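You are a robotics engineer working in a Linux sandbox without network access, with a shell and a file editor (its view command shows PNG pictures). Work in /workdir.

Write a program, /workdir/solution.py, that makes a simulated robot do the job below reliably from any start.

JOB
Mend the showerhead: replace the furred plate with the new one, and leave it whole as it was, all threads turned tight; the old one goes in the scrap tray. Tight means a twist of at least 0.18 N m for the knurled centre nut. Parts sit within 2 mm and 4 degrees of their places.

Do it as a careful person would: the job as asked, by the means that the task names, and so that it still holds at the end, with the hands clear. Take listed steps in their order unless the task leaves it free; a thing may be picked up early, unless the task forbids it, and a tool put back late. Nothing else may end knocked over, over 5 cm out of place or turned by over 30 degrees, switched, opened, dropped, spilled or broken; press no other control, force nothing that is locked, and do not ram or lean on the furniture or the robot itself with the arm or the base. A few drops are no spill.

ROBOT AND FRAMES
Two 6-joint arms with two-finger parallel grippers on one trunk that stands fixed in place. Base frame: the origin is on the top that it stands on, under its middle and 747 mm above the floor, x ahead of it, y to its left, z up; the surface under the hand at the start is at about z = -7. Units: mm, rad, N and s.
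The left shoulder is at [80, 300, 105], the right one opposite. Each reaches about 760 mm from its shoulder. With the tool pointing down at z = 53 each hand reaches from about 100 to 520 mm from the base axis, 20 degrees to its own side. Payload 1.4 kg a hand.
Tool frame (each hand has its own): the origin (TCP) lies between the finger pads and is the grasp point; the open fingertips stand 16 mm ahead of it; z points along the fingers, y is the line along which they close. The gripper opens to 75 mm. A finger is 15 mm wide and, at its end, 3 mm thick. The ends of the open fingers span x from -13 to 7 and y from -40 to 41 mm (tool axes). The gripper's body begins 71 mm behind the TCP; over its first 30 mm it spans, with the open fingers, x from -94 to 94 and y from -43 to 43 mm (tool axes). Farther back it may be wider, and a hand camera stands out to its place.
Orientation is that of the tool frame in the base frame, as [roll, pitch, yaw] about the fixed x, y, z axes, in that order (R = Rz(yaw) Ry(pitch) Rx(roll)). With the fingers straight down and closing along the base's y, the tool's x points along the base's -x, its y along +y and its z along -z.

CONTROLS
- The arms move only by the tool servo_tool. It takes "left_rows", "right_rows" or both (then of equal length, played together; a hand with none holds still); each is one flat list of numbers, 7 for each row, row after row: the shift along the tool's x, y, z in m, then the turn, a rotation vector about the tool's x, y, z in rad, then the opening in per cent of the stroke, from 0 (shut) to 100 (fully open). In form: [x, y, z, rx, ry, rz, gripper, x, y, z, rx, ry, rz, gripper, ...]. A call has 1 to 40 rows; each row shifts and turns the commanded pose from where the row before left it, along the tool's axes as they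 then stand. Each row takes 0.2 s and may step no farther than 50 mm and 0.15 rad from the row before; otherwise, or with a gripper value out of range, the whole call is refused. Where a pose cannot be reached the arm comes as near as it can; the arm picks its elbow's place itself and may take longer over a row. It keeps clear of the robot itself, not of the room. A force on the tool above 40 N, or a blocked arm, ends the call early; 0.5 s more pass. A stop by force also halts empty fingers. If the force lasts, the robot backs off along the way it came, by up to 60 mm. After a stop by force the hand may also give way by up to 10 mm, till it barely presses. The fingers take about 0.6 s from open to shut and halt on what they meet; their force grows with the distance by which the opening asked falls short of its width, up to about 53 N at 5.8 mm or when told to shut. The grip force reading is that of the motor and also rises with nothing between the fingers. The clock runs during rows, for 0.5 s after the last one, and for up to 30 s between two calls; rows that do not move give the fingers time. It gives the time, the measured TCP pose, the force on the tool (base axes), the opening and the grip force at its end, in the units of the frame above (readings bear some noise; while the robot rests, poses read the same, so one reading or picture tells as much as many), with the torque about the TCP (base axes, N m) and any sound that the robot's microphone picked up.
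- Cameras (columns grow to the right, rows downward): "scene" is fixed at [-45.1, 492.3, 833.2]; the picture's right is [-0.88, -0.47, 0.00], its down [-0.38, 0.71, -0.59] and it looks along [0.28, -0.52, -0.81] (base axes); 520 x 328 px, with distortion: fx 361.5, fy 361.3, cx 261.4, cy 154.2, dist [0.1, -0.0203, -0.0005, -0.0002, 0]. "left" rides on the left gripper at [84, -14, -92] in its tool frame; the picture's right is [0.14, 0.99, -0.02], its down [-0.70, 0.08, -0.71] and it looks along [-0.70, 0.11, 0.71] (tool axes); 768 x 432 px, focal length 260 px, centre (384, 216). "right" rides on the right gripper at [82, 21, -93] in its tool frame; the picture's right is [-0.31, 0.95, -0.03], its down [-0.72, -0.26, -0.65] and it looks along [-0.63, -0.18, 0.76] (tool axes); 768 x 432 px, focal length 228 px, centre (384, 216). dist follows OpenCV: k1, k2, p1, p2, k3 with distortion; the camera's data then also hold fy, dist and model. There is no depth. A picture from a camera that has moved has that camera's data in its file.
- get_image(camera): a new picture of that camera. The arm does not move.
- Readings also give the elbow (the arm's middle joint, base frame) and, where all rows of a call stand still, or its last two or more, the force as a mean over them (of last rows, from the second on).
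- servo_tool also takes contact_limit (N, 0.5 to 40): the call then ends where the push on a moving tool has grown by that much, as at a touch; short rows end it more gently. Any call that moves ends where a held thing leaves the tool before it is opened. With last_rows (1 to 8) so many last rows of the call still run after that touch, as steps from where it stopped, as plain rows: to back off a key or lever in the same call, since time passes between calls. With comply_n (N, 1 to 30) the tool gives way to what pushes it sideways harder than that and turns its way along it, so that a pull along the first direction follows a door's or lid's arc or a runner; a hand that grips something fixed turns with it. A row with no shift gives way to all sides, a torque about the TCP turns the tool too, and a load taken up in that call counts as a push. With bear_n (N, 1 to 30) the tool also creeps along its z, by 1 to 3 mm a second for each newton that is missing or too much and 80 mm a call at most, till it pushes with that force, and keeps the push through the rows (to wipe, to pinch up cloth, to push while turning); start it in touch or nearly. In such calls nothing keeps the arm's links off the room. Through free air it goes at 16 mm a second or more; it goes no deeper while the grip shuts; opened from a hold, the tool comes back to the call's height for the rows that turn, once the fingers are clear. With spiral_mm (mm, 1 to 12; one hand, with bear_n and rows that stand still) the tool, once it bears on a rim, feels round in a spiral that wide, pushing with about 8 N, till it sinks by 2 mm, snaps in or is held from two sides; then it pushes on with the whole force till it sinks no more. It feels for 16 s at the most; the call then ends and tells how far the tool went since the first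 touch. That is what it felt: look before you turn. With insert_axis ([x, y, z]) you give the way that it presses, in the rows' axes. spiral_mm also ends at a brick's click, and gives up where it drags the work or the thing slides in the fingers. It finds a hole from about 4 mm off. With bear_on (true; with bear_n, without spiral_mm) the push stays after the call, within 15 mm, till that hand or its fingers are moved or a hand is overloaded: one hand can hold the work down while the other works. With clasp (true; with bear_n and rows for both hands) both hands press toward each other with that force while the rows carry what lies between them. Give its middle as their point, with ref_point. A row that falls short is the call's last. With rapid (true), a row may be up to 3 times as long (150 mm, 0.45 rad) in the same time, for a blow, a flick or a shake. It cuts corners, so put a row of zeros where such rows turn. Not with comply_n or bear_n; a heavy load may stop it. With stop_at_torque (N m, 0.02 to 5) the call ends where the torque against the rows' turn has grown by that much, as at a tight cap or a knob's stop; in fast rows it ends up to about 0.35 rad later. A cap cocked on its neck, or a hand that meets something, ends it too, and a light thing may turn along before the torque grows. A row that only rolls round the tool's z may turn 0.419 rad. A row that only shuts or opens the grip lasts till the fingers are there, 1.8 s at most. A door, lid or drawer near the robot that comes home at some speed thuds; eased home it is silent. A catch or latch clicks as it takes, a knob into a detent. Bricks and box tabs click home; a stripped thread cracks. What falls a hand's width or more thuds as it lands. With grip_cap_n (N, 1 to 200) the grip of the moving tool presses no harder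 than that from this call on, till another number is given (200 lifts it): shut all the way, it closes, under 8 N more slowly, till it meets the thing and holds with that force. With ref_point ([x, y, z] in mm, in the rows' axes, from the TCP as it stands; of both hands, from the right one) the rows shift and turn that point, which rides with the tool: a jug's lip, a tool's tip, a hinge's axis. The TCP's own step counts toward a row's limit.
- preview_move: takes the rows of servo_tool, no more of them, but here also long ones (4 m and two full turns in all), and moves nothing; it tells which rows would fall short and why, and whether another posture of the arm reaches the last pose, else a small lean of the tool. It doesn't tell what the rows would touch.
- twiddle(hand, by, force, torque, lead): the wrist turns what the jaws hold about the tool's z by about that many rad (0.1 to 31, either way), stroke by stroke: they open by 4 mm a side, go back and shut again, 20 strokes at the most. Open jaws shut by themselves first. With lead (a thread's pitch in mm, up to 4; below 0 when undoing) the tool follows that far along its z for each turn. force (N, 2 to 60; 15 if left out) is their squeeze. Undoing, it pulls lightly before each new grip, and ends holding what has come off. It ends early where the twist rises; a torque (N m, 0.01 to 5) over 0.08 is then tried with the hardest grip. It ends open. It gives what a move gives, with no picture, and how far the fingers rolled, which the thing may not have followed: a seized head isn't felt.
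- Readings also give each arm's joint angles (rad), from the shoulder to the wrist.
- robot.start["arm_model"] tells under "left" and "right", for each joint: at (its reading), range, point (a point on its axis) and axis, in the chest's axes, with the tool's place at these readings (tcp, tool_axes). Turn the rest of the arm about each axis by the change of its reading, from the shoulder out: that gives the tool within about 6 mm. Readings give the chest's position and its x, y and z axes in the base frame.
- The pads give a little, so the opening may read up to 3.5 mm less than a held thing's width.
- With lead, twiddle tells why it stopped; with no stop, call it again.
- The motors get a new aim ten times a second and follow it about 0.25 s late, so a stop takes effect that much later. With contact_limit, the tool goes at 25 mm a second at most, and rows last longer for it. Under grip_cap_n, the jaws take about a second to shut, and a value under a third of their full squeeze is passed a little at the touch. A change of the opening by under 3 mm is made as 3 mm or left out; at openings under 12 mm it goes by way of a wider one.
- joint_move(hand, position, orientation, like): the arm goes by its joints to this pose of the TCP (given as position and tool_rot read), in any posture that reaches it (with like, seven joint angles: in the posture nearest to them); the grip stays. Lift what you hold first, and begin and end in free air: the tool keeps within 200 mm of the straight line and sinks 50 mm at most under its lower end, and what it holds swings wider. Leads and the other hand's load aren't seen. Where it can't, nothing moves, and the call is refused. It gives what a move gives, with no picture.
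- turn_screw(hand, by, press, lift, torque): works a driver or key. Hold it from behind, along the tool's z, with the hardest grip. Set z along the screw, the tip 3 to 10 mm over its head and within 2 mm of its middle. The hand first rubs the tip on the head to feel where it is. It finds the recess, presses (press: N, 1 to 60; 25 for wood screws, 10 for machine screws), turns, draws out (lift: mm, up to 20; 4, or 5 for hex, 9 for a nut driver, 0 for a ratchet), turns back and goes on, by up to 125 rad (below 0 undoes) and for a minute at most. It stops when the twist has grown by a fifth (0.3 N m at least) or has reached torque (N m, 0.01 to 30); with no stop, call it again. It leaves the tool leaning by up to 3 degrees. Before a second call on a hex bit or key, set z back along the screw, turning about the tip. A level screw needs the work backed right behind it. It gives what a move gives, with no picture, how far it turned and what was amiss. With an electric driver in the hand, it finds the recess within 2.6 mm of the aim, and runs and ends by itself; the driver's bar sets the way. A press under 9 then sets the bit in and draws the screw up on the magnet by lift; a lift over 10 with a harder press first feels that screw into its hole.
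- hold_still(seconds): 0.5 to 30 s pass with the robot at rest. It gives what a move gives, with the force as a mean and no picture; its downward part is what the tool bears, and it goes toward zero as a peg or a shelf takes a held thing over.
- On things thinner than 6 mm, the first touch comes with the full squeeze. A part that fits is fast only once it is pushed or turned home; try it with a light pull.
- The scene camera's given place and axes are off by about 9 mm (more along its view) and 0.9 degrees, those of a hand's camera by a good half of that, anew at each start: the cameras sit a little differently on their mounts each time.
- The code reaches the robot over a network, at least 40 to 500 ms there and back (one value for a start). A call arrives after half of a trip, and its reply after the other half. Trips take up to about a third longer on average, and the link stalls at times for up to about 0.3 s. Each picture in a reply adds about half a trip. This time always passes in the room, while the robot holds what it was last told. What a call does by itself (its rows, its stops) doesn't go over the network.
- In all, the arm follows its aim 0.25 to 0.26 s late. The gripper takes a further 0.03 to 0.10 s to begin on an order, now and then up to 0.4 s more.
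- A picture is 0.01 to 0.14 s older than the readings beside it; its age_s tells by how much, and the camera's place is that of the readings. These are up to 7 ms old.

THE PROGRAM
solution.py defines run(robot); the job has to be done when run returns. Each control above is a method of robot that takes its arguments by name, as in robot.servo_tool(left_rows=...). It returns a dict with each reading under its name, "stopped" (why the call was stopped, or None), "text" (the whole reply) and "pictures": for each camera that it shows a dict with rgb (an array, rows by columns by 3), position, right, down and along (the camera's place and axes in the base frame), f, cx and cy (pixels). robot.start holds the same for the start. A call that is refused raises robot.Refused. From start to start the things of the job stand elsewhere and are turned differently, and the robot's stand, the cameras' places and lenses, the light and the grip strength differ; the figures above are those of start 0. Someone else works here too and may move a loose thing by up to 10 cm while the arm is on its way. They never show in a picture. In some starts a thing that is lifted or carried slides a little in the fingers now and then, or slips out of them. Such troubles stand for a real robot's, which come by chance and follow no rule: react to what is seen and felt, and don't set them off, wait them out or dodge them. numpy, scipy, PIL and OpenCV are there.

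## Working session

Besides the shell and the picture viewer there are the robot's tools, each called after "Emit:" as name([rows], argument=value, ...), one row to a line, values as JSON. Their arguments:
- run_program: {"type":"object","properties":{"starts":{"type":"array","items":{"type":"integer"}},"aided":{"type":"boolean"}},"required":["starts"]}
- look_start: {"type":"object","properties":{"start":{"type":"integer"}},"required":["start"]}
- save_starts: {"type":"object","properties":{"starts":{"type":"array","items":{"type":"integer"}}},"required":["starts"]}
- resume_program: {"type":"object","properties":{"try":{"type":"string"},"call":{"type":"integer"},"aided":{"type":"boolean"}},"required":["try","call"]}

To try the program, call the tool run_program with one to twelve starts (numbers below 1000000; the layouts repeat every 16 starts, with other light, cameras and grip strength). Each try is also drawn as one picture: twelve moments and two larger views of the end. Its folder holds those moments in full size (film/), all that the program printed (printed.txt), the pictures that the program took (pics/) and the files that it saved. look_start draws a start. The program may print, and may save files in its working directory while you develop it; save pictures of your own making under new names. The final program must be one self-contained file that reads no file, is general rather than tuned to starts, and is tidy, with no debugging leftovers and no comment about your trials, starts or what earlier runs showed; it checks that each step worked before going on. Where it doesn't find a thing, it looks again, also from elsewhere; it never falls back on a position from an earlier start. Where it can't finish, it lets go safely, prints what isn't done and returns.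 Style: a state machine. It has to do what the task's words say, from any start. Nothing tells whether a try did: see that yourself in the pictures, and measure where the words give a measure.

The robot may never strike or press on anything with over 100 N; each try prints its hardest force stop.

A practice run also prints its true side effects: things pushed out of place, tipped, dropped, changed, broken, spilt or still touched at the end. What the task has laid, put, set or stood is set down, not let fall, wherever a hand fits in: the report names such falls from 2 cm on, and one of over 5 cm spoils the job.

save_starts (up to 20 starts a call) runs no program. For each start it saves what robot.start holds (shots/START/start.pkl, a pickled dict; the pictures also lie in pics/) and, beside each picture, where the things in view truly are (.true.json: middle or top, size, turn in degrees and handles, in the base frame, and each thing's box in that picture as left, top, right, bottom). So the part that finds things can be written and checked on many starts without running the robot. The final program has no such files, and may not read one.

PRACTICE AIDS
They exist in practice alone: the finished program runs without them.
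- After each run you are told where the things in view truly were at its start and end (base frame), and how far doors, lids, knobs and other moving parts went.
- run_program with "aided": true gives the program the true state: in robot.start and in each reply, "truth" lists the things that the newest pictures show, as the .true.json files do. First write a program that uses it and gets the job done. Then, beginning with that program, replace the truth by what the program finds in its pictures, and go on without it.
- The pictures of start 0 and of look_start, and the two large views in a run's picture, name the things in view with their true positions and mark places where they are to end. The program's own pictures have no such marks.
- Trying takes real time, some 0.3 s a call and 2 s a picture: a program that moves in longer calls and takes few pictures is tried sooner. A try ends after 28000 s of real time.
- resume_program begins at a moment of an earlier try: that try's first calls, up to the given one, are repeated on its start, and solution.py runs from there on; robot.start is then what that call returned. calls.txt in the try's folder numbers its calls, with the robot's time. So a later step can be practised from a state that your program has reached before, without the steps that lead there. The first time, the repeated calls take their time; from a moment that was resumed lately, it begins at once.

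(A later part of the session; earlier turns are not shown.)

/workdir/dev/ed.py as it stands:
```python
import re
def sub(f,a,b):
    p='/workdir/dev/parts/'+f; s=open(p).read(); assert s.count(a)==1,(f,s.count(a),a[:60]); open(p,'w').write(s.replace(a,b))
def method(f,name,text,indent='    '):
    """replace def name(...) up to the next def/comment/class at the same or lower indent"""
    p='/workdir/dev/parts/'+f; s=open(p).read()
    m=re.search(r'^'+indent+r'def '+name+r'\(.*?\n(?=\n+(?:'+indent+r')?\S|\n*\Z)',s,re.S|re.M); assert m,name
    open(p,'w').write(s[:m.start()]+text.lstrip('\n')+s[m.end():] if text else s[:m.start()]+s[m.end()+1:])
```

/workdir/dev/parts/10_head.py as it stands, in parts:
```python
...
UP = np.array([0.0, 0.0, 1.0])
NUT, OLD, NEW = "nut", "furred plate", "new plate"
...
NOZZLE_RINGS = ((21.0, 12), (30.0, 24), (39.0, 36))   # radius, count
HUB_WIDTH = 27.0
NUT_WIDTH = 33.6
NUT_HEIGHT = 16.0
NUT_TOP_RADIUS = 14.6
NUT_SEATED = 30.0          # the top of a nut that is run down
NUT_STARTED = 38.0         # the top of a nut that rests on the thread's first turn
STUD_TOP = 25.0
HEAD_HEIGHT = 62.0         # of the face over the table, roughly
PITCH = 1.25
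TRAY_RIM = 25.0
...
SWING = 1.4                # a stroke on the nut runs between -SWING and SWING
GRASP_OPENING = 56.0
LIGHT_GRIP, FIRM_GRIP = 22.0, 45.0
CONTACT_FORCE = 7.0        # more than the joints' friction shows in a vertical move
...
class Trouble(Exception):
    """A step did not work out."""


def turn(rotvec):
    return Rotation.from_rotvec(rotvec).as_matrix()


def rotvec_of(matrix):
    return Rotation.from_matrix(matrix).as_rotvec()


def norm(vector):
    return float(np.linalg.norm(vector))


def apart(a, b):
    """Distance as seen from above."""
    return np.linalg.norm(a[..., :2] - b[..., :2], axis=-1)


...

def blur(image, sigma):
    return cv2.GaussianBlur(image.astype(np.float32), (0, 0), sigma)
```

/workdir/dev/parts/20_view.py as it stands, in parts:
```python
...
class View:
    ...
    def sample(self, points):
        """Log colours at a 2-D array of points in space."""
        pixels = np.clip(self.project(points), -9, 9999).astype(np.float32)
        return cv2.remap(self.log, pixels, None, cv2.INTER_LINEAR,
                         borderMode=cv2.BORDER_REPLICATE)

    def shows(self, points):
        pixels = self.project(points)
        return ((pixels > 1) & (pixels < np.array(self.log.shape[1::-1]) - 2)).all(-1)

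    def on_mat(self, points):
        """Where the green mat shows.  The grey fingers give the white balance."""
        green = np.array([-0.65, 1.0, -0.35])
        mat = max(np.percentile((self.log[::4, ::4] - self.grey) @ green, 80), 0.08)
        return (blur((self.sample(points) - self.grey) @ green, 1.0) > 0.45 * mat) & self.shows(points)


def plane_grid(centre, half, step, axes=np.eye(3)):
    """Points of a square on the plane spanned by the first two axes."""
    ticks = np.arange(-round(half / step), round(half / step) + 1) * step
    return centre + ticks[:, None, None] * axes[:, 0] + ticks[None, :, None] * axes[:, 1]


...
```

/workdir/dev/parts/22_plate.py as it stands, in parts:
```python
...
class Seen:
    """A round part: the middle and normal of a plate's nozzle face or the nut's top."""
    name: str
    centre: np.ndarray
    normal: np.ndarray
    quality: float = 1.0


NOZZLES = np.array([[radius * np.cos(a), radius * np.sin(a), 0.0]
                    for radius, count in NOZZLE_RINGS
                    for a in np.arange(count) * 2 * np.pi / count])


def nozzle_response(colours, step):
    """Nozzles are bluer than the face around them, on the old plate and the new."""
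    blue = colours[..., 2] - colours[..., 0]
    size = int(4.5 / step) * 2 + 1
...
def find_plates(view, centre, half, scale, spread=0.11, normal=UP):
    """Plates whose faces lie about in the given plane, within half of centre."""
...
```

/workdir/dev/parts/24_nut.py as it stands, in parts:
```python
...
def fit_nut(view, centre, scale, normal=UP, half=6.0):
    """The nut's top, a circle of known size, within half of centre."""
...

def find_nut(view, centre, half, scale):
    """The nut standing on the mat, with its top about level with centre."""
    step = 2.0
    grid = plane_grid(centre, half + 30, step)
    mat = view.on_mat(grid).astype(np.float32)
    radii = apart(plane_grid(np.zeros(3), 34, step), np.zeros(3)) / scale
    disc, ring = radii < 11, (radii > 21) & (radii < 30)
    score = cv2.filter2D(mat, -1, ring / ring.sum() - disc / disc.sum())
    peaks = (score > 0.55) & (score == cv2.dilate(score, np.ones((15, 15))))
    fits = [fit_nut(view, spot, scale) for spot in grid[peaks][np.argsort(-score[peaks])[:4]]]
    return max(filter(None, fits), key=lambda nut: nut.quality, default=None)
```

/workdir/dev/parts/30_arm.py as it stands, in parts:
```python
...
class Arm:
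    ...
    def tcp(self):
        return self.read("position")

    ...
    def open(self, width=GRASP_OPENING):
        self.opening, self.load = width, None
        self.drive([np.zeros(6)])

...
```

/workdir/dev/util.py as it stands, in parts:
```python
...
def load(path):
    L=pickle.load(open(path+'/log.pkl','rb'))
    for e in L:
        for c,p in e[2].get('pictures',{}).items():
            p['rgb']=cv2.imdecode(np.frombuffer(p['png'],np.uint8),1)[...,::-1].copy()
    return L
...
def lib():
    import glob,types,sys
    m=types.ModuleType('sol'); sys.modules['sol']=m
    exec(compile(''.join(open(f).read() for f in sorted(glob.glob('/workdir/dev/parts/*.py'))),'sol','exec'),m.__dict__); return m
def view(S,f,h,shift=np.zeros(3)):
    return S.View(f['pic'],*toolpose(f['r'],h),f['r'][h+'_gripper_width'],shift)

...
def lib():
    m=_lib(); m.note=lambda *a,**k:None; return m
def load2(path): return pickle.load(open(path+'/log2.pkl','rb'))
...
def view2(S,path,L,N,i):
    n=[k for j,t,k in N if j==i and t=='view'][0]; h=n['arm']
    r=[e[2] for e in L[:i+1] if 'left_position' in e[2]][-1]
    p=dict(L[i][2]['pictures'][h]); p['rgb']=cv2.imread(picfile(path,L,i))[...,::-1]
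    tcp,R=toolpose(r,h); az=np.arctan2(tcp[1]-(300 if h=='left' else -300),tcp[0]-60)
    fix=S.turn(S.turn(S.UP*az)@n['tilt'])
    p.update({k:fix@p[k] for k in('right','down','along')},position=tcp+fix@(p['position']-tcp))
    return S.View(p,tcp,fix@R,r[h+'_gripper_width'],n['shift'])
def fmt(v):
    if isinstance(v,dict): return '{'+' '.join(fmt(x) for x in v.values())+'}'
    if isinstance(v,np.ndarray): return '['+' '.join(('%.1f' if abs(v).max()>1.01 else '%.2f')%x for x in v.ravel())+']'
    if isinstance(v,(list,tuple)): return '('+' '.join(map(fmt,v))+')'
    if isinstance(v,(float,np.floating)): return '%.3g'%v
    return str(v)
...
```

Emit:
resume_program(try="019_start128", call=358, aided=true)

```text
start 128: the program ran to its end; ended at 819 s after 291 calls; force stops 0; side effects: sh nut is still touched; picture: runs/024_start128/film.png
truly, at the start (base frame, mm): new plate middle [214.0, 308.0, 3.0], turned -82.0 degrees; knurled centre nut middle [253.0, 119.0, 77.0], turned -91.0 degrees; furred plate middle [253.0, 119.0, 58.0], turned -83.0 degrees; scrap tray top [239.0, -238.0, -3.0], turned -117.0 degrees; scrap tray middle [239.0, -238.0, 5.0], turned -117.0 degrees; polishing cloth middle [657.0, -396.0, 3.0], turned -89.0 degrees; leaflet middle [548.0, 10.0, 136.0], turned -92.0 degrees; cream cleaner middle [496.0, 650.0, 95.0], turned -58.0 degrees
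truly, at the end (base frame, mm): new plate middle [253.0, 120.0, 58.0], turned -84.0 degrees; knurled centre nut middle [255.0, 120.0, 104.0], turned -9.0 degrees; furred plate middle [237.0, -242.0, 7.0], turned 100.0 degrees; scrap tray top [239.0, -238.0, -3.0], turned -117.0 degrees; scrap tray middle [239.0, -238.0, 5.0], turned -117.0 degrees; leaflet middle [548.0, 10.0, 136.0], turned -92.0 degrees
0,0 pre [-2.   0.9 12. ] t0 on [-2.2 -0.5 10. ] t0 h41.5 rub [0.1 0.  9. ] t0 h37.6
1.2,0 pre [-0.  -0.1 12. ] t1 on [-0.  -0.1  9. ] t0 h37.7 rub [ 0.  -0.1  9. ] t0 h37.6
-1.2,0 pre [-3.5  1.1 13. ] t1 on [-3.5  1.1 10. ] t0 h42.3 rub [-3.4  1.2 10. ] t0 h42.5
0,1.2 pre [-2.1  0.8 13. ] t1 on [-2.1  0.8 10. ] t1 h41.4 rub [-2.   0.8 10. ] t1 h41.2
0,-1.2 pre [ 0.6 -0.8 10. ] t5 on [-0.1 -0.1  9. ] t0 h37.7 rub [ 0. -0.  9.] t0 h37.6
2.2,0 pre [ 0.8  0.4 13. ] t1 on [-0.  -0.2  9. ] t0 h37.6 rub [ 0.  -0.2  9. ] t0 h37.6
-2.2,0 pre [-5.6  0.6 11. ] t2 on [-5.8 -0.8 10. ] t2 h45.5 rub [-5.8 -0.8 10. ] t2 h44.8
0,2.2 pre [-3.3  2.5 11. ] t2 on [-2.4  3.1 10. ] t2 h41.8 rub [-2.6  1.7 10. ] t2 h41.8
0,-2.2 pre [-3.8 -1.7 10. ] t2 on [-3.2 -2.6  9.9] t2 h42.1 rub [-1.9 -2.7 10. ] t3 h40.8
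3.2,0 pre [ 0.8  0.5 11. ] t2 on [-0.  -0.2  9. ] t0 h37.7 rub [ 0.  -0.1  9. ] t0 h37.7
-3.2,0 pre [-5.7  0.7 12. ] t0 on [-6.4  0.  10. ] t0 h45.4 rub [-5.  -0.2 10. ] t0 h44.9
2,2 pre [-0.5  2.  14. ] t0 on [-0.4  2.1 10. ] t0 h39.2 rub [-0.5  2.  10. ] t0 h39.3
-2,-2 pre [-4.5 -1.  12. ] t0 on [-3.9 -1.7 10. ] t0 h43.4 rub [-3.9 -1.8 10. ] t0 h43.2
0,0 pre [-2.1  0.9 13. ] t0 on [-2.   0.9 10. ] t0 h41.1 rub [ 0. -0.  9.] t0 h37.5
```

```bash
cd /workdir
python - <<'EOF'
import sys,glob; sys.path.insert(0,'dev')
from util import *
for d in sorted(glob.glob('runs/01[579]_*')):
    L,N=load2(d); st=None; R={}; H={}
    for j,t,k in N:
        if t=='state': st=k['state']
        if t=='nutheight': R.setdefault(st,[]).append(k['ratio']); H.setdefault(st,[]).append(k['height'])
    off=[k['height'] for j,t,k in N if t=='off']
    print(d[5:],' '.join(f'{k[:3]} {np.median(v):.3f}±{np.std(v):.3f}' for k,v in R.items()),fmt(off),fmt(H.get('START_NUT',[])),fmt(H.get('TIGHTEN',[])[:1]))
EOF
```

```text
015_start10 MEA 0.999±0.004 UNS 1.002±0.001 STA 1.000±0.000 TIG 1.002±0.003 CHE 1.010±0.000 () (37.6 37.5) (35.2)
015_start11 MEA 0.995±0.003 UNS 0.998±0.002 STA 0.997±0.003 TIG 0.988±0.002 CHE 1.002±0.000 () (35.7 35.9) (33.6)
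015_start12 MEA 1.014±0.003 UNS 1.015±0.005 STA 1.015±0.000 TIG 1.016±0.001 CHE 1.021±0.000 () (38 37.6) (35.3)
015_start13 MEA 1.011±0.004 UNS 1.014±0.004 STA 1.009±0.002 TIG 1.012±0.003 CHE 1.010±0.000 () (36.1 34.8) (32.6)
015_start14 MEA 0.996±0.003 UNS 1.000±0.001 STA 0.994±0.006 TIG 0.992±0.002 CHE 1.009±0.000 () (35.9 36.5) (34.1)
015_start15 MEA 0.990±0.002 UNS 0.990±0.005 STA 0.992±0.003 TIG 0.998±0.001 CHE 1.005±0.000 () (39.1 34.4) (32.3)
015_start25 MEA 1.004±0.006 UNS 1.005±0.004 STA 0.977±0.021 TIG 1.006±0.004 CHE 1.013±0.000 () (42.1 42.3 37.1) (35)
015_start41 MEA 1.000±0.008 UNS 1.005±0.002 STA 1.000±0.002 TIG 1.009±0.004 CHE 0.987±0.000 () (37.4 36.5) (34.4)
015_start8 MEA 1.003±0.005 UNS 1.003±0.003 STA 1.006±0.003 TIG 1.002±0.003 CHE 1.013±0.000 () (35.1 35.5) (33.3)
015_start9 MEA 0.998±0.010 UNS 1.001±0.003 STA 0.998±0.010 TIG 0.997±0.003 CHE 0.999±0.000 () (40.9 41.1 37.5) (35.4)
017_start112 MEA 0.988±0.015 UNS 0.993±0.005 STA 0.989±0.008 TIG 0.981±0.006 CHE 1.009±0.000 () (37.1 38.4) (36.1)
017_start113 MEA 1.003±0.002 UNS 0.998±0.000 STA 0.999±0.007 TIG 0.993±0.003 CHE 1.000±0.000 () (35 35.6) (33.4)
019_start128 MEA 0.996±0.007 UNS 1.010±0.001 STA 1.009±0.005 TIG 1.003±0.001 CHE 1.024±0.000 (37.7) (37.6 38.2) (36.1)
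019_start134 MEA 1.016±0.010 UNS 1.015±0.001 STA 1.015±0.002 TIG 1.012±0.006 CHE 1.021±0.000 (37.2) (37.3 36.9) (34.7)
019_start137 MEA 0.999±0.007 UNS 1.007±0.003 (37.3) () ()
019_start139 MEA 0.984±0.004 UNS 0.985±0.003 STA 0.980±0.006 TIG 0.980±0.000 CHE 0.986±0.000 (36.1) (35.6 36) (33.7)
019_start143 MEA 1.002±0.000 UNS 1.005±0.001 STA 0.997±0.010 TIG 0.993±0.003 CHE 1.002±0.000 (35.4) (34.8 35.5) (33.5)
019_start2 MEA 1.002±0.002 UNS 1.001±0.002 STA 0.998±0.003 TIG 0.993±0.001 CHE 1.002±0.000 (36) (35.5 36) (33.9)
```

```bash
cd /workdir && cat > dev/moved.py <<'EOF'
from util import *
import glob,sys
# things that moved while no hand held them
for d in sorted(sum((glob.glob(f'runs/{r}_*') for r in sys.argv[1:]),[])):
    L,N=load2(d); last={}; out=[]
    st=lambda i:([k['state'] for j,t,k in N if t=='state' and j<i] or ['-'])[-1]
    for i,e in enumerate(L):
        for t in e[2].get('truth') or []:
            n=t['name']
            if 'centre' not in t or n.startswith('knu') and st(i) not in('TAKE_OLD','SCRAP_OLD','TAKE_NEW','FIT_NEW'): last.pop(n,0); continue
            c=np.array(t['centre'])
            if n in last:
                m=np.linalg.norm((c-last[n][1])[:2])
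                held=n.startswith('fur') and 'SCRAP_OLD' in (st(i),st(last[n][0]+1)) or n.startswith('new') and st(i)=='FIT_NEW'
                if not held and m>(5 if n[:3] in('fur','new','knu') else 1.5): out.append(f'{n[:7]} {m:.0f}mm {last[n][0]}-{i} {st(i)}')
            last[n]=(i,c)
    if out: print(d[5:],'; '.join(out[:6]))
EOF
python dev/moved.py 013 014 015 017 019; python - <<'EOF'
import sys,glob,time; sys.path.insert(0,'dev')
from util import *
S=lib()
L,N=load2('runs/019_start139'); print(L[0][2]['arm_model']['left']['range'])
for d in sorted(glob.glob('runs/01[579]_*')):
    L,N=load2(d); print(''.join('X' if k['stopped'] else '.' for j,t,k in N if t=='stroke'),end=' ')
print()
# tolerance of find_plates to a wrong normal; hub quality
res={}; hub=[]
for d in sorted(glob.glob('runs/019_*')):
    L,N=load2(d); s=[k['scale'] for j,t,k in N if t=='measure'][-1]
    V=[(j,k['seen']) for j,t,k in N if t=='see' and k['name']!='nut' and k['seen'] and j>100]
    for j,seen in V[::3]:
        v=view2(S,d,L,N,j)
        n=S.fit_nut(v,seen['centre']+S.UP*14,s,half=10); hub.append(n.quality if n else 0)
        for tilt in (4,7,10,14):
            for a in range(4):
                nn=S.turn(S.turn(S.UP*a*np.pi/2)@[np.radians(tilt),0,0])@seen['normal']
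                res.setdefault(tilt,[]).append(bool(S.find_plates(v,seen['centre'],30,s,normal=nn)))
print({k:round(np.mean(v),2) for k,v in res.items()},np.round(sorted(hub),2))
EOF
```

```text
013_start4 furred  57mm 260-261 TAKE_OLD
014_start1 leaflet 13mm 161-162 LAY_NUT
014_start7 new pla 62mm 274-275 TAKE_NEW; new pla 31mm 275-276 TAKE_NEW
015_start13 new pla 33mm 250-251 TAKE_NEW; new pla 57mm 251-252 TAKE_NEW
015_start14 furred  90mm 201-202 TAKE_OLD
015_start15 new pla 8mm 256-257 TAKE_NEW; new pla 90mm 257-258 TAKE_NEW
015_start25 furred  94mm 233-234 TAKE_OLD
015_start41 furred  50mm 225-226 TAKE_OLD
015_start8 leaflet 4mm 150-151 LAY_NUT; leaflet 6mm 152-153 LAY_NUT; leaflet 2mm 153-154 LAY_NUT
017_start113 leaflet 10mm 168-169 LAY_NUT; furred  8mm 188-189 TAKE_OLD
019_start128 new pla 8mm 294-295 TAKE_NEW
019_start134 leaflet 5mm 178-179 LAY_NUT
019_start143 furred  75mm 228-229 TAKE_OLD
[[-2.58309, 3.01942], [-1.53589, 2.05949], [0.0, 0.0], [0.03491, 3.05433], [-1.53589, 1.53589], [0.03491, 3.10669], [-2.05949, 2.05949]]
..............X ...........X ..............X ...........X ............X ..........X .............X .............X ..........X .............X ..............X ..........X ..............X .............X  ...........X ..........X ...........X 
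{4: np.float64(1.0), 7: np.float64(0.96), 10: np.float64(0.77), 14: np.float64(0.51)} [0.59 0.62 0.65 0.69 0.69 0.71 0.71 0.71 0.72 0.75 0.76 0.76 0.78 0.78 0.79 0.81 0.81 0.82 0.84 0.85 0.87 0.89 0.91]
```

```bash
cd /workdir && cp -r dev/parts dev/parts_v1
cd dev && python - <<'EOF'
from ed import *
# head
sub('10_head.py','''NUT_TOP_RADIUS = 14.6
NUT_SEATED = 30.0          # the top of a nut that is run down
NUT_STARTED = 38.0         # the top of a nut that rests on the thread's first turn
STUD_TOP = 25.0
''','''NUT_TOP_RADIUS = 14.6
NUT_FOOT_RADIUS = 15.9
NUT_SEATED = 30.0          # the top of a nut that is run down
STUD_TOP = 25.0            # at most
LEAD_IN = 1.2              # a centred nut sinks this far before its thread bears
''')
sub('10_head.py','HUB_WIDTH = 27.0\n','HUB_WIDTH = 27.0\nHUB_TOP = 14.0\n')
sub('10_head.py','GRASP_OPENING = 56.0\n','LEAN = 0.7                 # of the hand, to tip a fallen nut over\nGRASP_OPENING = 56.0\n')
sub('10_head.py','''    """A step did not work out."""

''','''    """A step did not work out."""


class Loss(Trouble):
    """A part has gone from the given place."""

    def __init__(self, name, place, how):
        super().__init__(f"the {name} {how}")
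        self.name, self.place = name, place

''')
# nut vision
sub('22_plate.py','''    quality: float = 1.0

''','''    quality: float = 1.0

    @property
    def upright(self):
        return self.normal[2] > 0.5

    @property
    def on_side(self):
        return abs(self.normal[2]) <= 0.5

''')
method('24_nut.py','find_nut','''
def fit_flat_nut(view, centre, scale, half=10.0):
    """A nut that lies on its foot, or on its top so that the bore shows."""
    nut = fit_nut(view, centre, scale, half=half)
    if not nut or nut.quality < 0.58:
        return None
    grid = plane_grid(nut.centre, 12, 0.4)
    edges = np.hypot(*np.gradient(blur(view.sample(grid).mean(-1), 1.5)))
    radii = apart(grid, nut.centre)
    if edges[radii < 4.5].mean() > edges[(radii > 6.5) & (radii < 11)].mean() + 0.055:
        nut.centre = view.origin + (nut.centre - view.origin) * NUT_FOOT_RADIUS / NUT_TOP_RADIUS
        nut.normal = -UP
    return nut


def fit_nut_on_side(view, centre):
    """A nut on its side shows only its knurls, as stripes along its axis, level with centre."""
    grid = plane_grid(centre, 24, 0.5)
    slopes = np.gradient(blur(view.sample(grid)[..., 0], 1.0))
    edges = (slopes[0] + 1j * slopes[1]) ** 2
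    edges /= abs(edges) + 0.003
    density = blur(abs(edges), 10.0)
    weight = np.maximum(density - 0.7 * density.max(), 0)
    weight /= weight.sum()
    stripes = -np.sum(weight * edges)
    if density.max() < 0.4 or abs(stripes) < 0.15:
        return None
    axis = turn(UP * np.angle(stripes) / 2)[:, 0]
    return Seen(NUT, np.tensordot(weight, grid), axis, density.max())


def find_nut(view, floor, half, scale):
    """The nut, whichever way it lies, on the mat within half of the point floor."""
    step, top = 2.0, floor + UP * NUT_HEIGHT * scale
    grid = plane_grid(top, half + 30, step)
    mat = view.on_mat(grid).astype(np.float32)
    radii = apart(plane_grid(np.zeros(3), 36, step), np.zeros(3)) / scale
    disc, ring = radii < 11, (radii > 22) & (radii < 31)
    score = cv2.filter2D(mat, -1, ring / ring.sum() - disc / disc.sum())
    peaks = (score > 0.45) & (score == cv2.dilate(score, np.ones((15, 15))))
    spots = grid[peaks][np.argsort(-score[peaks])[:5]]
    flat = [fit_flat_nut(view, spot, scale) for spot in spots]
    nearer = (view.origin[2] - floor[2] - 0.85 * NUT_WIDTH * scale) / (view.origin[2] - top[2])
    on_side = (fit_nut_on_side(view, view.origin + (spot - view.origin) * nearer) for spot in spots)
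    return best_of(flat) or best_of(on_side)
''','')
sub('10_head.py','''def blur(image, sigma):''','''def best_of(fits):
    return max(filter(None, fits), key=lambda fit: fit.quality, default=None)


def blur(image, sigma):''')
EOF
cd ..; cat > dev/t_stray.py <<'EOF'
from util import *
import glob
S=lib(); UP=S.UP
cache={};up=[]
for d,i,tag,s,tab,T in pickle.load(open('dev/nutset.pkl','rb')):
    if d not in cache: cache={d:load2(d)}
    L,N=cache[d]; v=view2(S,d,L,N,i); c=np.array(T['centre'])
    if not v.shows(c): continue
    n=S.find_nut(v,np.r_[v.tcp[:2],tab],260,s)
    kind=None if not n else 'up' if n.upright else 'side' if n.on_side else 'down'
    want='up' if T['tilt']<20 else 'side' if T['tilt']<120 else 'down'
    if kind!=want or S.apart(n.centre,c)>9: print(d[5:],i,tag,want,kind,n and fmt(n.centre-c),n and '%.2f'%n.quality,'rng%.0f'%S.norm(c-v.origin))
    elif want=='side' and tag=='shot': up.append((*(n.centre-c)[:2],n.quality))
print(np.percentile(up,[0,50,100],axis=0).T)
# false positives: views without a nut on the mat
n0=0
for d in sorted(glob.glob('runs/01[59]_*')):
    L,N=load2(d); m=[k for j,t,k in N if t=='measure'][-1]; u=[j for j,t,k in N if t=='state' and k['state']=='UNSCREW'][0]
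    for j in [j for j,t,k in N if t=='view' and 24<j<u]:
        v=view2(S,d,L,N,j); n=S.find_nut(v,np.r_[v.tcp[:2],m['table']],260,m['scale']); n0+=1
        if n: print('FP',d[5:],j,fmt(n.centre),fmt(n.normal),'%.2f'%n.quality,end=' | ')
print(n0)
EOF
python dev/t_stray.py | cut -c1-2500
```

```text
022_start134 82 far side side [-18.3 -0.3 13.3] 0.74 rng296
022_start134 186 far side side [-18.3 -1.8 13.3] 0.69 rng297
023_start2 86 far side side [-145.4 -46.4 8.0] 0.61 rng372
023_start2 187 far side side [9.6 -235.3 8.0] 0.60 rng307
023_start2 193 far side side [-138.2 -46.0 8.0] 0.59 rng375
[[-6.63 -4.6   1.79]
 [-2.33  0.85  3.47]
 [ 0.6   0.71  0.78]]
FP 015_start10 25 [348.4 -174.8 20.1] [0.16 0.99 0.00] 0.65 | FP 015_start10 28 [323.4 500.9 20.1] [0.75 0.66 0.00] 0.60 | FP 015_start10 30 [365.6 109.2 20.1] [1.00 0.01 0.00] 0.43 | FP 015_start10 32 [275.7 103.4 20.1] [0.03 1.00 0.00] 0.46 | FP 015_start10 34 [77.5 -162.9 20.1] [0.99 0.11 0.00] 0.65 | FP 015_start10 36 [319.4 124.0 20.1] [0.99 0.10 0.00] 0.51 | FP 015_start10 38 [102.3 259.8 20.1] [0.33 -0.94 0.00] 0.68 | FP 015_start10 41 [309.9 -527.5 20.1] [0.59 -0.81 0.00] 0.43 | FP 015_start10 43 [339.8 -167.3 20.1] [0.10 0.99 0.00] 0.67 | FP 015_start10 45 [340.7 -172.2 20.1] [0.08 1.00 0.00] 0.67 | FP 015_start10 47 [66.6 164.4 20.1] [1.00 -0.07 0.00] 0.79 | FP 015_start10 49 [355.8 -189.4 20.1] [1.00 -0.10 0.00] 0.58 | FP 015_start10 51 [112.0 -361.7 20.1] [0.05 1.00 0.00] 0.54 | FP 015_start10 55 [366.8 69.8 20.1] [0.96 -0.29 0.00] 0.52 | FP 015_start10 58 [98.6 -156.4 20.1] [1.00 0.09 0.00] 0.76 | FP 015_start10 61 [374.7 72.9 20.1] [0.96 -0.30 0.00] 0.59 | FP 015_start10 64 [302.2 64.7 20.1] [0.40 0.92 0.00] 0.51 | FP 015_start10 68 [339.3 -165.4 20.1] [0.35 0.94 0.00] 0.77 | FP 015_start10 72 [323.7 499.8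 20.1] [0.78 0.62 0.00] 0.71 | FP 015_start10 74 [374.9 107.8 20.1] [1.00 0.06 0.00] 0.44 | FP 015_start10 78 [75.5 36.3 20.1] [0.70 -0.71 0.00] 0.61 | FP 015_start10 80 [210.0 191.2 20.1] [0.28 -0.96 0.00] 0.54 | FP 015_start11 25 [366.5 -121.7 18.9] [0.27 0.96 0.00] 0.64 | FP 015_start11 28 [290.4 490.4 18.9] [0.19 0.98 0.00] 0.46 | FP 015_start11 30 [315.1 129.9 18.9] [0.22 0.98 0.00] 0.46 | FP 015_start11 32 [397.6 99.1 18.9] [1.00 -0.02 0.00] 0.47 | FP 015_start11 34 [92.1 -170.1 18.9] [1.00 -0.04 0.00] 0.70 | FP 015_start11 36 [335.9 166.8 18.9] [0.98 -0.20 0.00] 0.48 | FP 015_start11 38 [137.9 361.3 18.9] [0.02 1.00 0.00] 0.53 | FP 015_start11 41 [277.0 -370.8 18.9] [0.88 -0.47 0.00] 0.43 | FP 015_start11 43 [371.3 -107.0 18.9] [0.26 0.97 0.00] 0.64 | FP 015_start11 45 [39.2 -36.5 18.9] [0.90 0.44 0.00] 0.57 | FP 015_start11 47 [357.0 -77.4 18.9] [0.27 0.96 0.00] 0.60 | FP 015_start11 49 [336.7 -138.5 18.9] [0.99 -0.16 0.00] 0.58 | FP 015_start11 51 [134.6 -340.3 18.9] [0.10 1.00 0.00] 0.58 | FP 015_start11 55 [335.5 -141.7 18.9] [0.18 0.98 0.00] 0.67 | FP 015_start11 58 [396.7 91.2 18.9] [0.79 -0.62 0.00] 0.57 | FP 015_start11 61 [337.2 -135.6 18.9] [0.17 0.99 0.00] 0.68 | FP 015_start11 64 [290.5 168.6 18.9] [0.51 0.86 0.00] 0.61 | FP 015_start11 68 [363.3 -89.3 18.9] [0.25 0.97 0.00] 0.72 | FP 015_start11 72 [482.0 202.3 18.9] [0.2
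```

```bash
cd /workdir/dev && python - <<'EOF'
from ed import *
method('24_nut.py','fit_nut_on_side','''
def fit_nut_on_side(view, centre):
    """A nut on its side shows only its knurls, as stripes along its axis, level with centre."""
    grid = plane_grid(centre, 36, 0.5)
    slopes = np.gradient(blur(view.sample(grid)[..., 0], 1.0))
    edges = (slopes[0] + 1j * slopes[1]) ** 2
    edges /= abs(edges) + 0.003
    density = blur(abs(edges), 10.0)
    peak = np.unravel_index((density - 2e-4 * apart(grid, centre) ** 2).argmax(), density.shape)
    weight = np.maximum(density - 0.7 * density[peak], 1e-9) * (apart(grid, grid[peak]) < 14)
    weight /= weight.sum()
    stripes = -np.sum(weight * edges)
    if density[peak] < 0.5 or abs(stripes) < 0.15:
        return None
    return Seen(NUT, np.tensordot(weight, grid), turn(UP * np.angle(stripes) / 2)[:, 0], density[peak])
''','')
method('24_nut.py','find_nut','''
def find_nut(view, earlier, floor, half, scale):
    """The nut, whichever way it lies, where an earlier view from the same pose shows bare mat."""
    step, top = 2.0, floor + UP * NUT_HEIGHT * scale
    grid = plane_grid(top, half, step)
    covered = cv2.erode(np.float32(earlier.on_mat(grid)), np.ones((5, 5))) * ~view.on_mat(grid)
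    radii = apart(plane_grid(np.zeros(3), 36, step), np.zeros(3)) / scale
    disc, ring = radii < 9, (radii > 24) & (radii < 32)
    score = cv2.filter2D(covered, -1, disc / disc.sum() - ring / ring.sum())
    peaks = (score > 0.65) & (score == cv2.dilate(score, np.ones((15, 15))))
    spots = grid[peaks][np.argsort(-score[peaks])[:5]]
    nearer = (view.origin[2] - floor[2] - 0.85 * NUT_WIDTH * scale) / (view.origin[2] - top[2])
    return (best_of(fit_flat_nut(view, spot, scale) for spot in spots)
            or best_of(fit_nut_on_side(view, view.origin + (spot - view.origin) * nearer) for spot in spots))
''','')
EOF
cd ..; cat > dev/t_stray.py <<'EOF'
from util import *
import glob
S=lib(); UP=S.UP
for d,i,tag,s,tab,T in pickle.load(open('dev/nutset.pkl','rb')):
    if tag!='far': continue
    L,N=load2(d); v=view2(S,d,L,N,i); c=np.array(T['centre'])
    d0='runs/019_'+d.split('_')[1]; L0,N0=load2(d0); u=[j for j,t,k in N0 if t=='state' and k['state']=='UNSCREW'][0]
    ref=min((view2(S,d0,L0,N0,j) for j in [j for j,t,k in N0 if t=='view' and j<=u][-6:]),key=lambda w:S.norm(w.origin-v.origin))
    n=S.find_nut(v,ref,np.r_[v.tcp[:2],tab],260,s)
    print(d[5:],i,'ref%.1f %.1fdeg'%(S.norm(ref.origin-v.origin),np.degrees(S.norm(S.rotvec_of(ref.axes@v.axes.T)))),v.shows(c),n and fmt(n.centre-c),n and fmt(n.normal),n and '%.2f'%n.quality,'rng%.0f'%S.norm(c-v.origin))
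cache={};E=[];rng=np.random.default_rng(0)
for d,i,tag,s,tab,T in pickle.load(open('dev/nutset.pkl','rb')):
    if tag=='far': continue
    if d not in cache: cache={d:load2(d)}
    L,N=cache[d]; v=view2(S,d,L,N,i); c=np.array(T['centre']); g=c[:2]+rng.uniform(-13,13,2)
    n=S.fit_flat_nut(v,np.r_[g,tab+16*s],s,25) or S.fit_nut_on_side(v,np.r_[g,tab+28.5*s])
    kind=None if not n else 'up' if n.upright else 'side' if n.on_side else 'down'
    want='up' if T['tilt']<20 else 'side' if T['tilt']<120 else 'down'
    if kind!=want or S.apart(n.centre,c)>9: print(d[5:],i,tag,want,kind,n and fmt(n.centre-c),n and '%.2f'%n.quality)
    if want=='down': E.append(n.centre[2]-tab-16*s)
print(np.round(E))
EOF
python dev/t_stray.py | cut -c1-200
```

```text
022_start134 82 ref3.5 0.8deg True [-18.4 -0.2 13.3] [0.11 0.99 0.00] 0.74 rng296
022_start134 85 ref1.9 0.2deg True [-2.7 -3.1 13.3] [0.10 0.99 0.00] 0.67 rng310
022_start134 88 ref8.9 1.1deg True [-4.4 6.4 13.3] [0.02 1.00 0.00] 0.66 rng276
022_start134 91 ref1.7 0.7deg True [3.5 2.3 13.3] [0.08 1.00 0.00] 0.63 rng327
022_start134 186 ref4.4 0.8deg True [-18.6 -1.8 13.3] [0.15 -0.99 0.00] 0.69 rng297
022_start134 189 ref1.6 0.7deg True [-3.9 -3.3 13.3] [0.10 -0.99 0.00] 0.68 rng318
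022_start134 192 ref8.8 0.7deg True [-3.8 6.4 13.3] [0.09 -1.00 0.00] 0.67 rng270
022_start134 195 ref2.9 0.9deg True [3.0 1.9 13.3] [0.08 -1.00 0.00] 0.63 rng339
023_start2 77 ref3.0 1.0deg True [-7.8 -3.2 8.0] [0.64 -0.77 0.00] 0.66 rng265
023_start2 80 ref2.1 0.4deg True [3.2 -4.3 8.0] [0.83 -0.56 0.00] 0.62 rng310
023_start2 83 ref5.4 1.0deg False None None None rng245
023_start2 86 ref1.7 0.5deg True [5.8 0.2 8.0] [0.64 -0.77 0.00] 0.54 rng372
023_start2 184 ref4.0 0.3deg True [-7.8 -3.2 8.0] [0.77 -0.63 0.00] 0.64 rng262
023_start2 187 ref1.3 0.6deg True None None None rng307
023_start2 190 ref5.4 0.8deg False None None None rng246
023_start2 193 ref2.8 0.6deg True None None None rng375
[-2. -3. -4. -3. -3. -2. -1. -2. -1. -2. -1. -1.  1.  0. -0. -0. -0. -1.]
```

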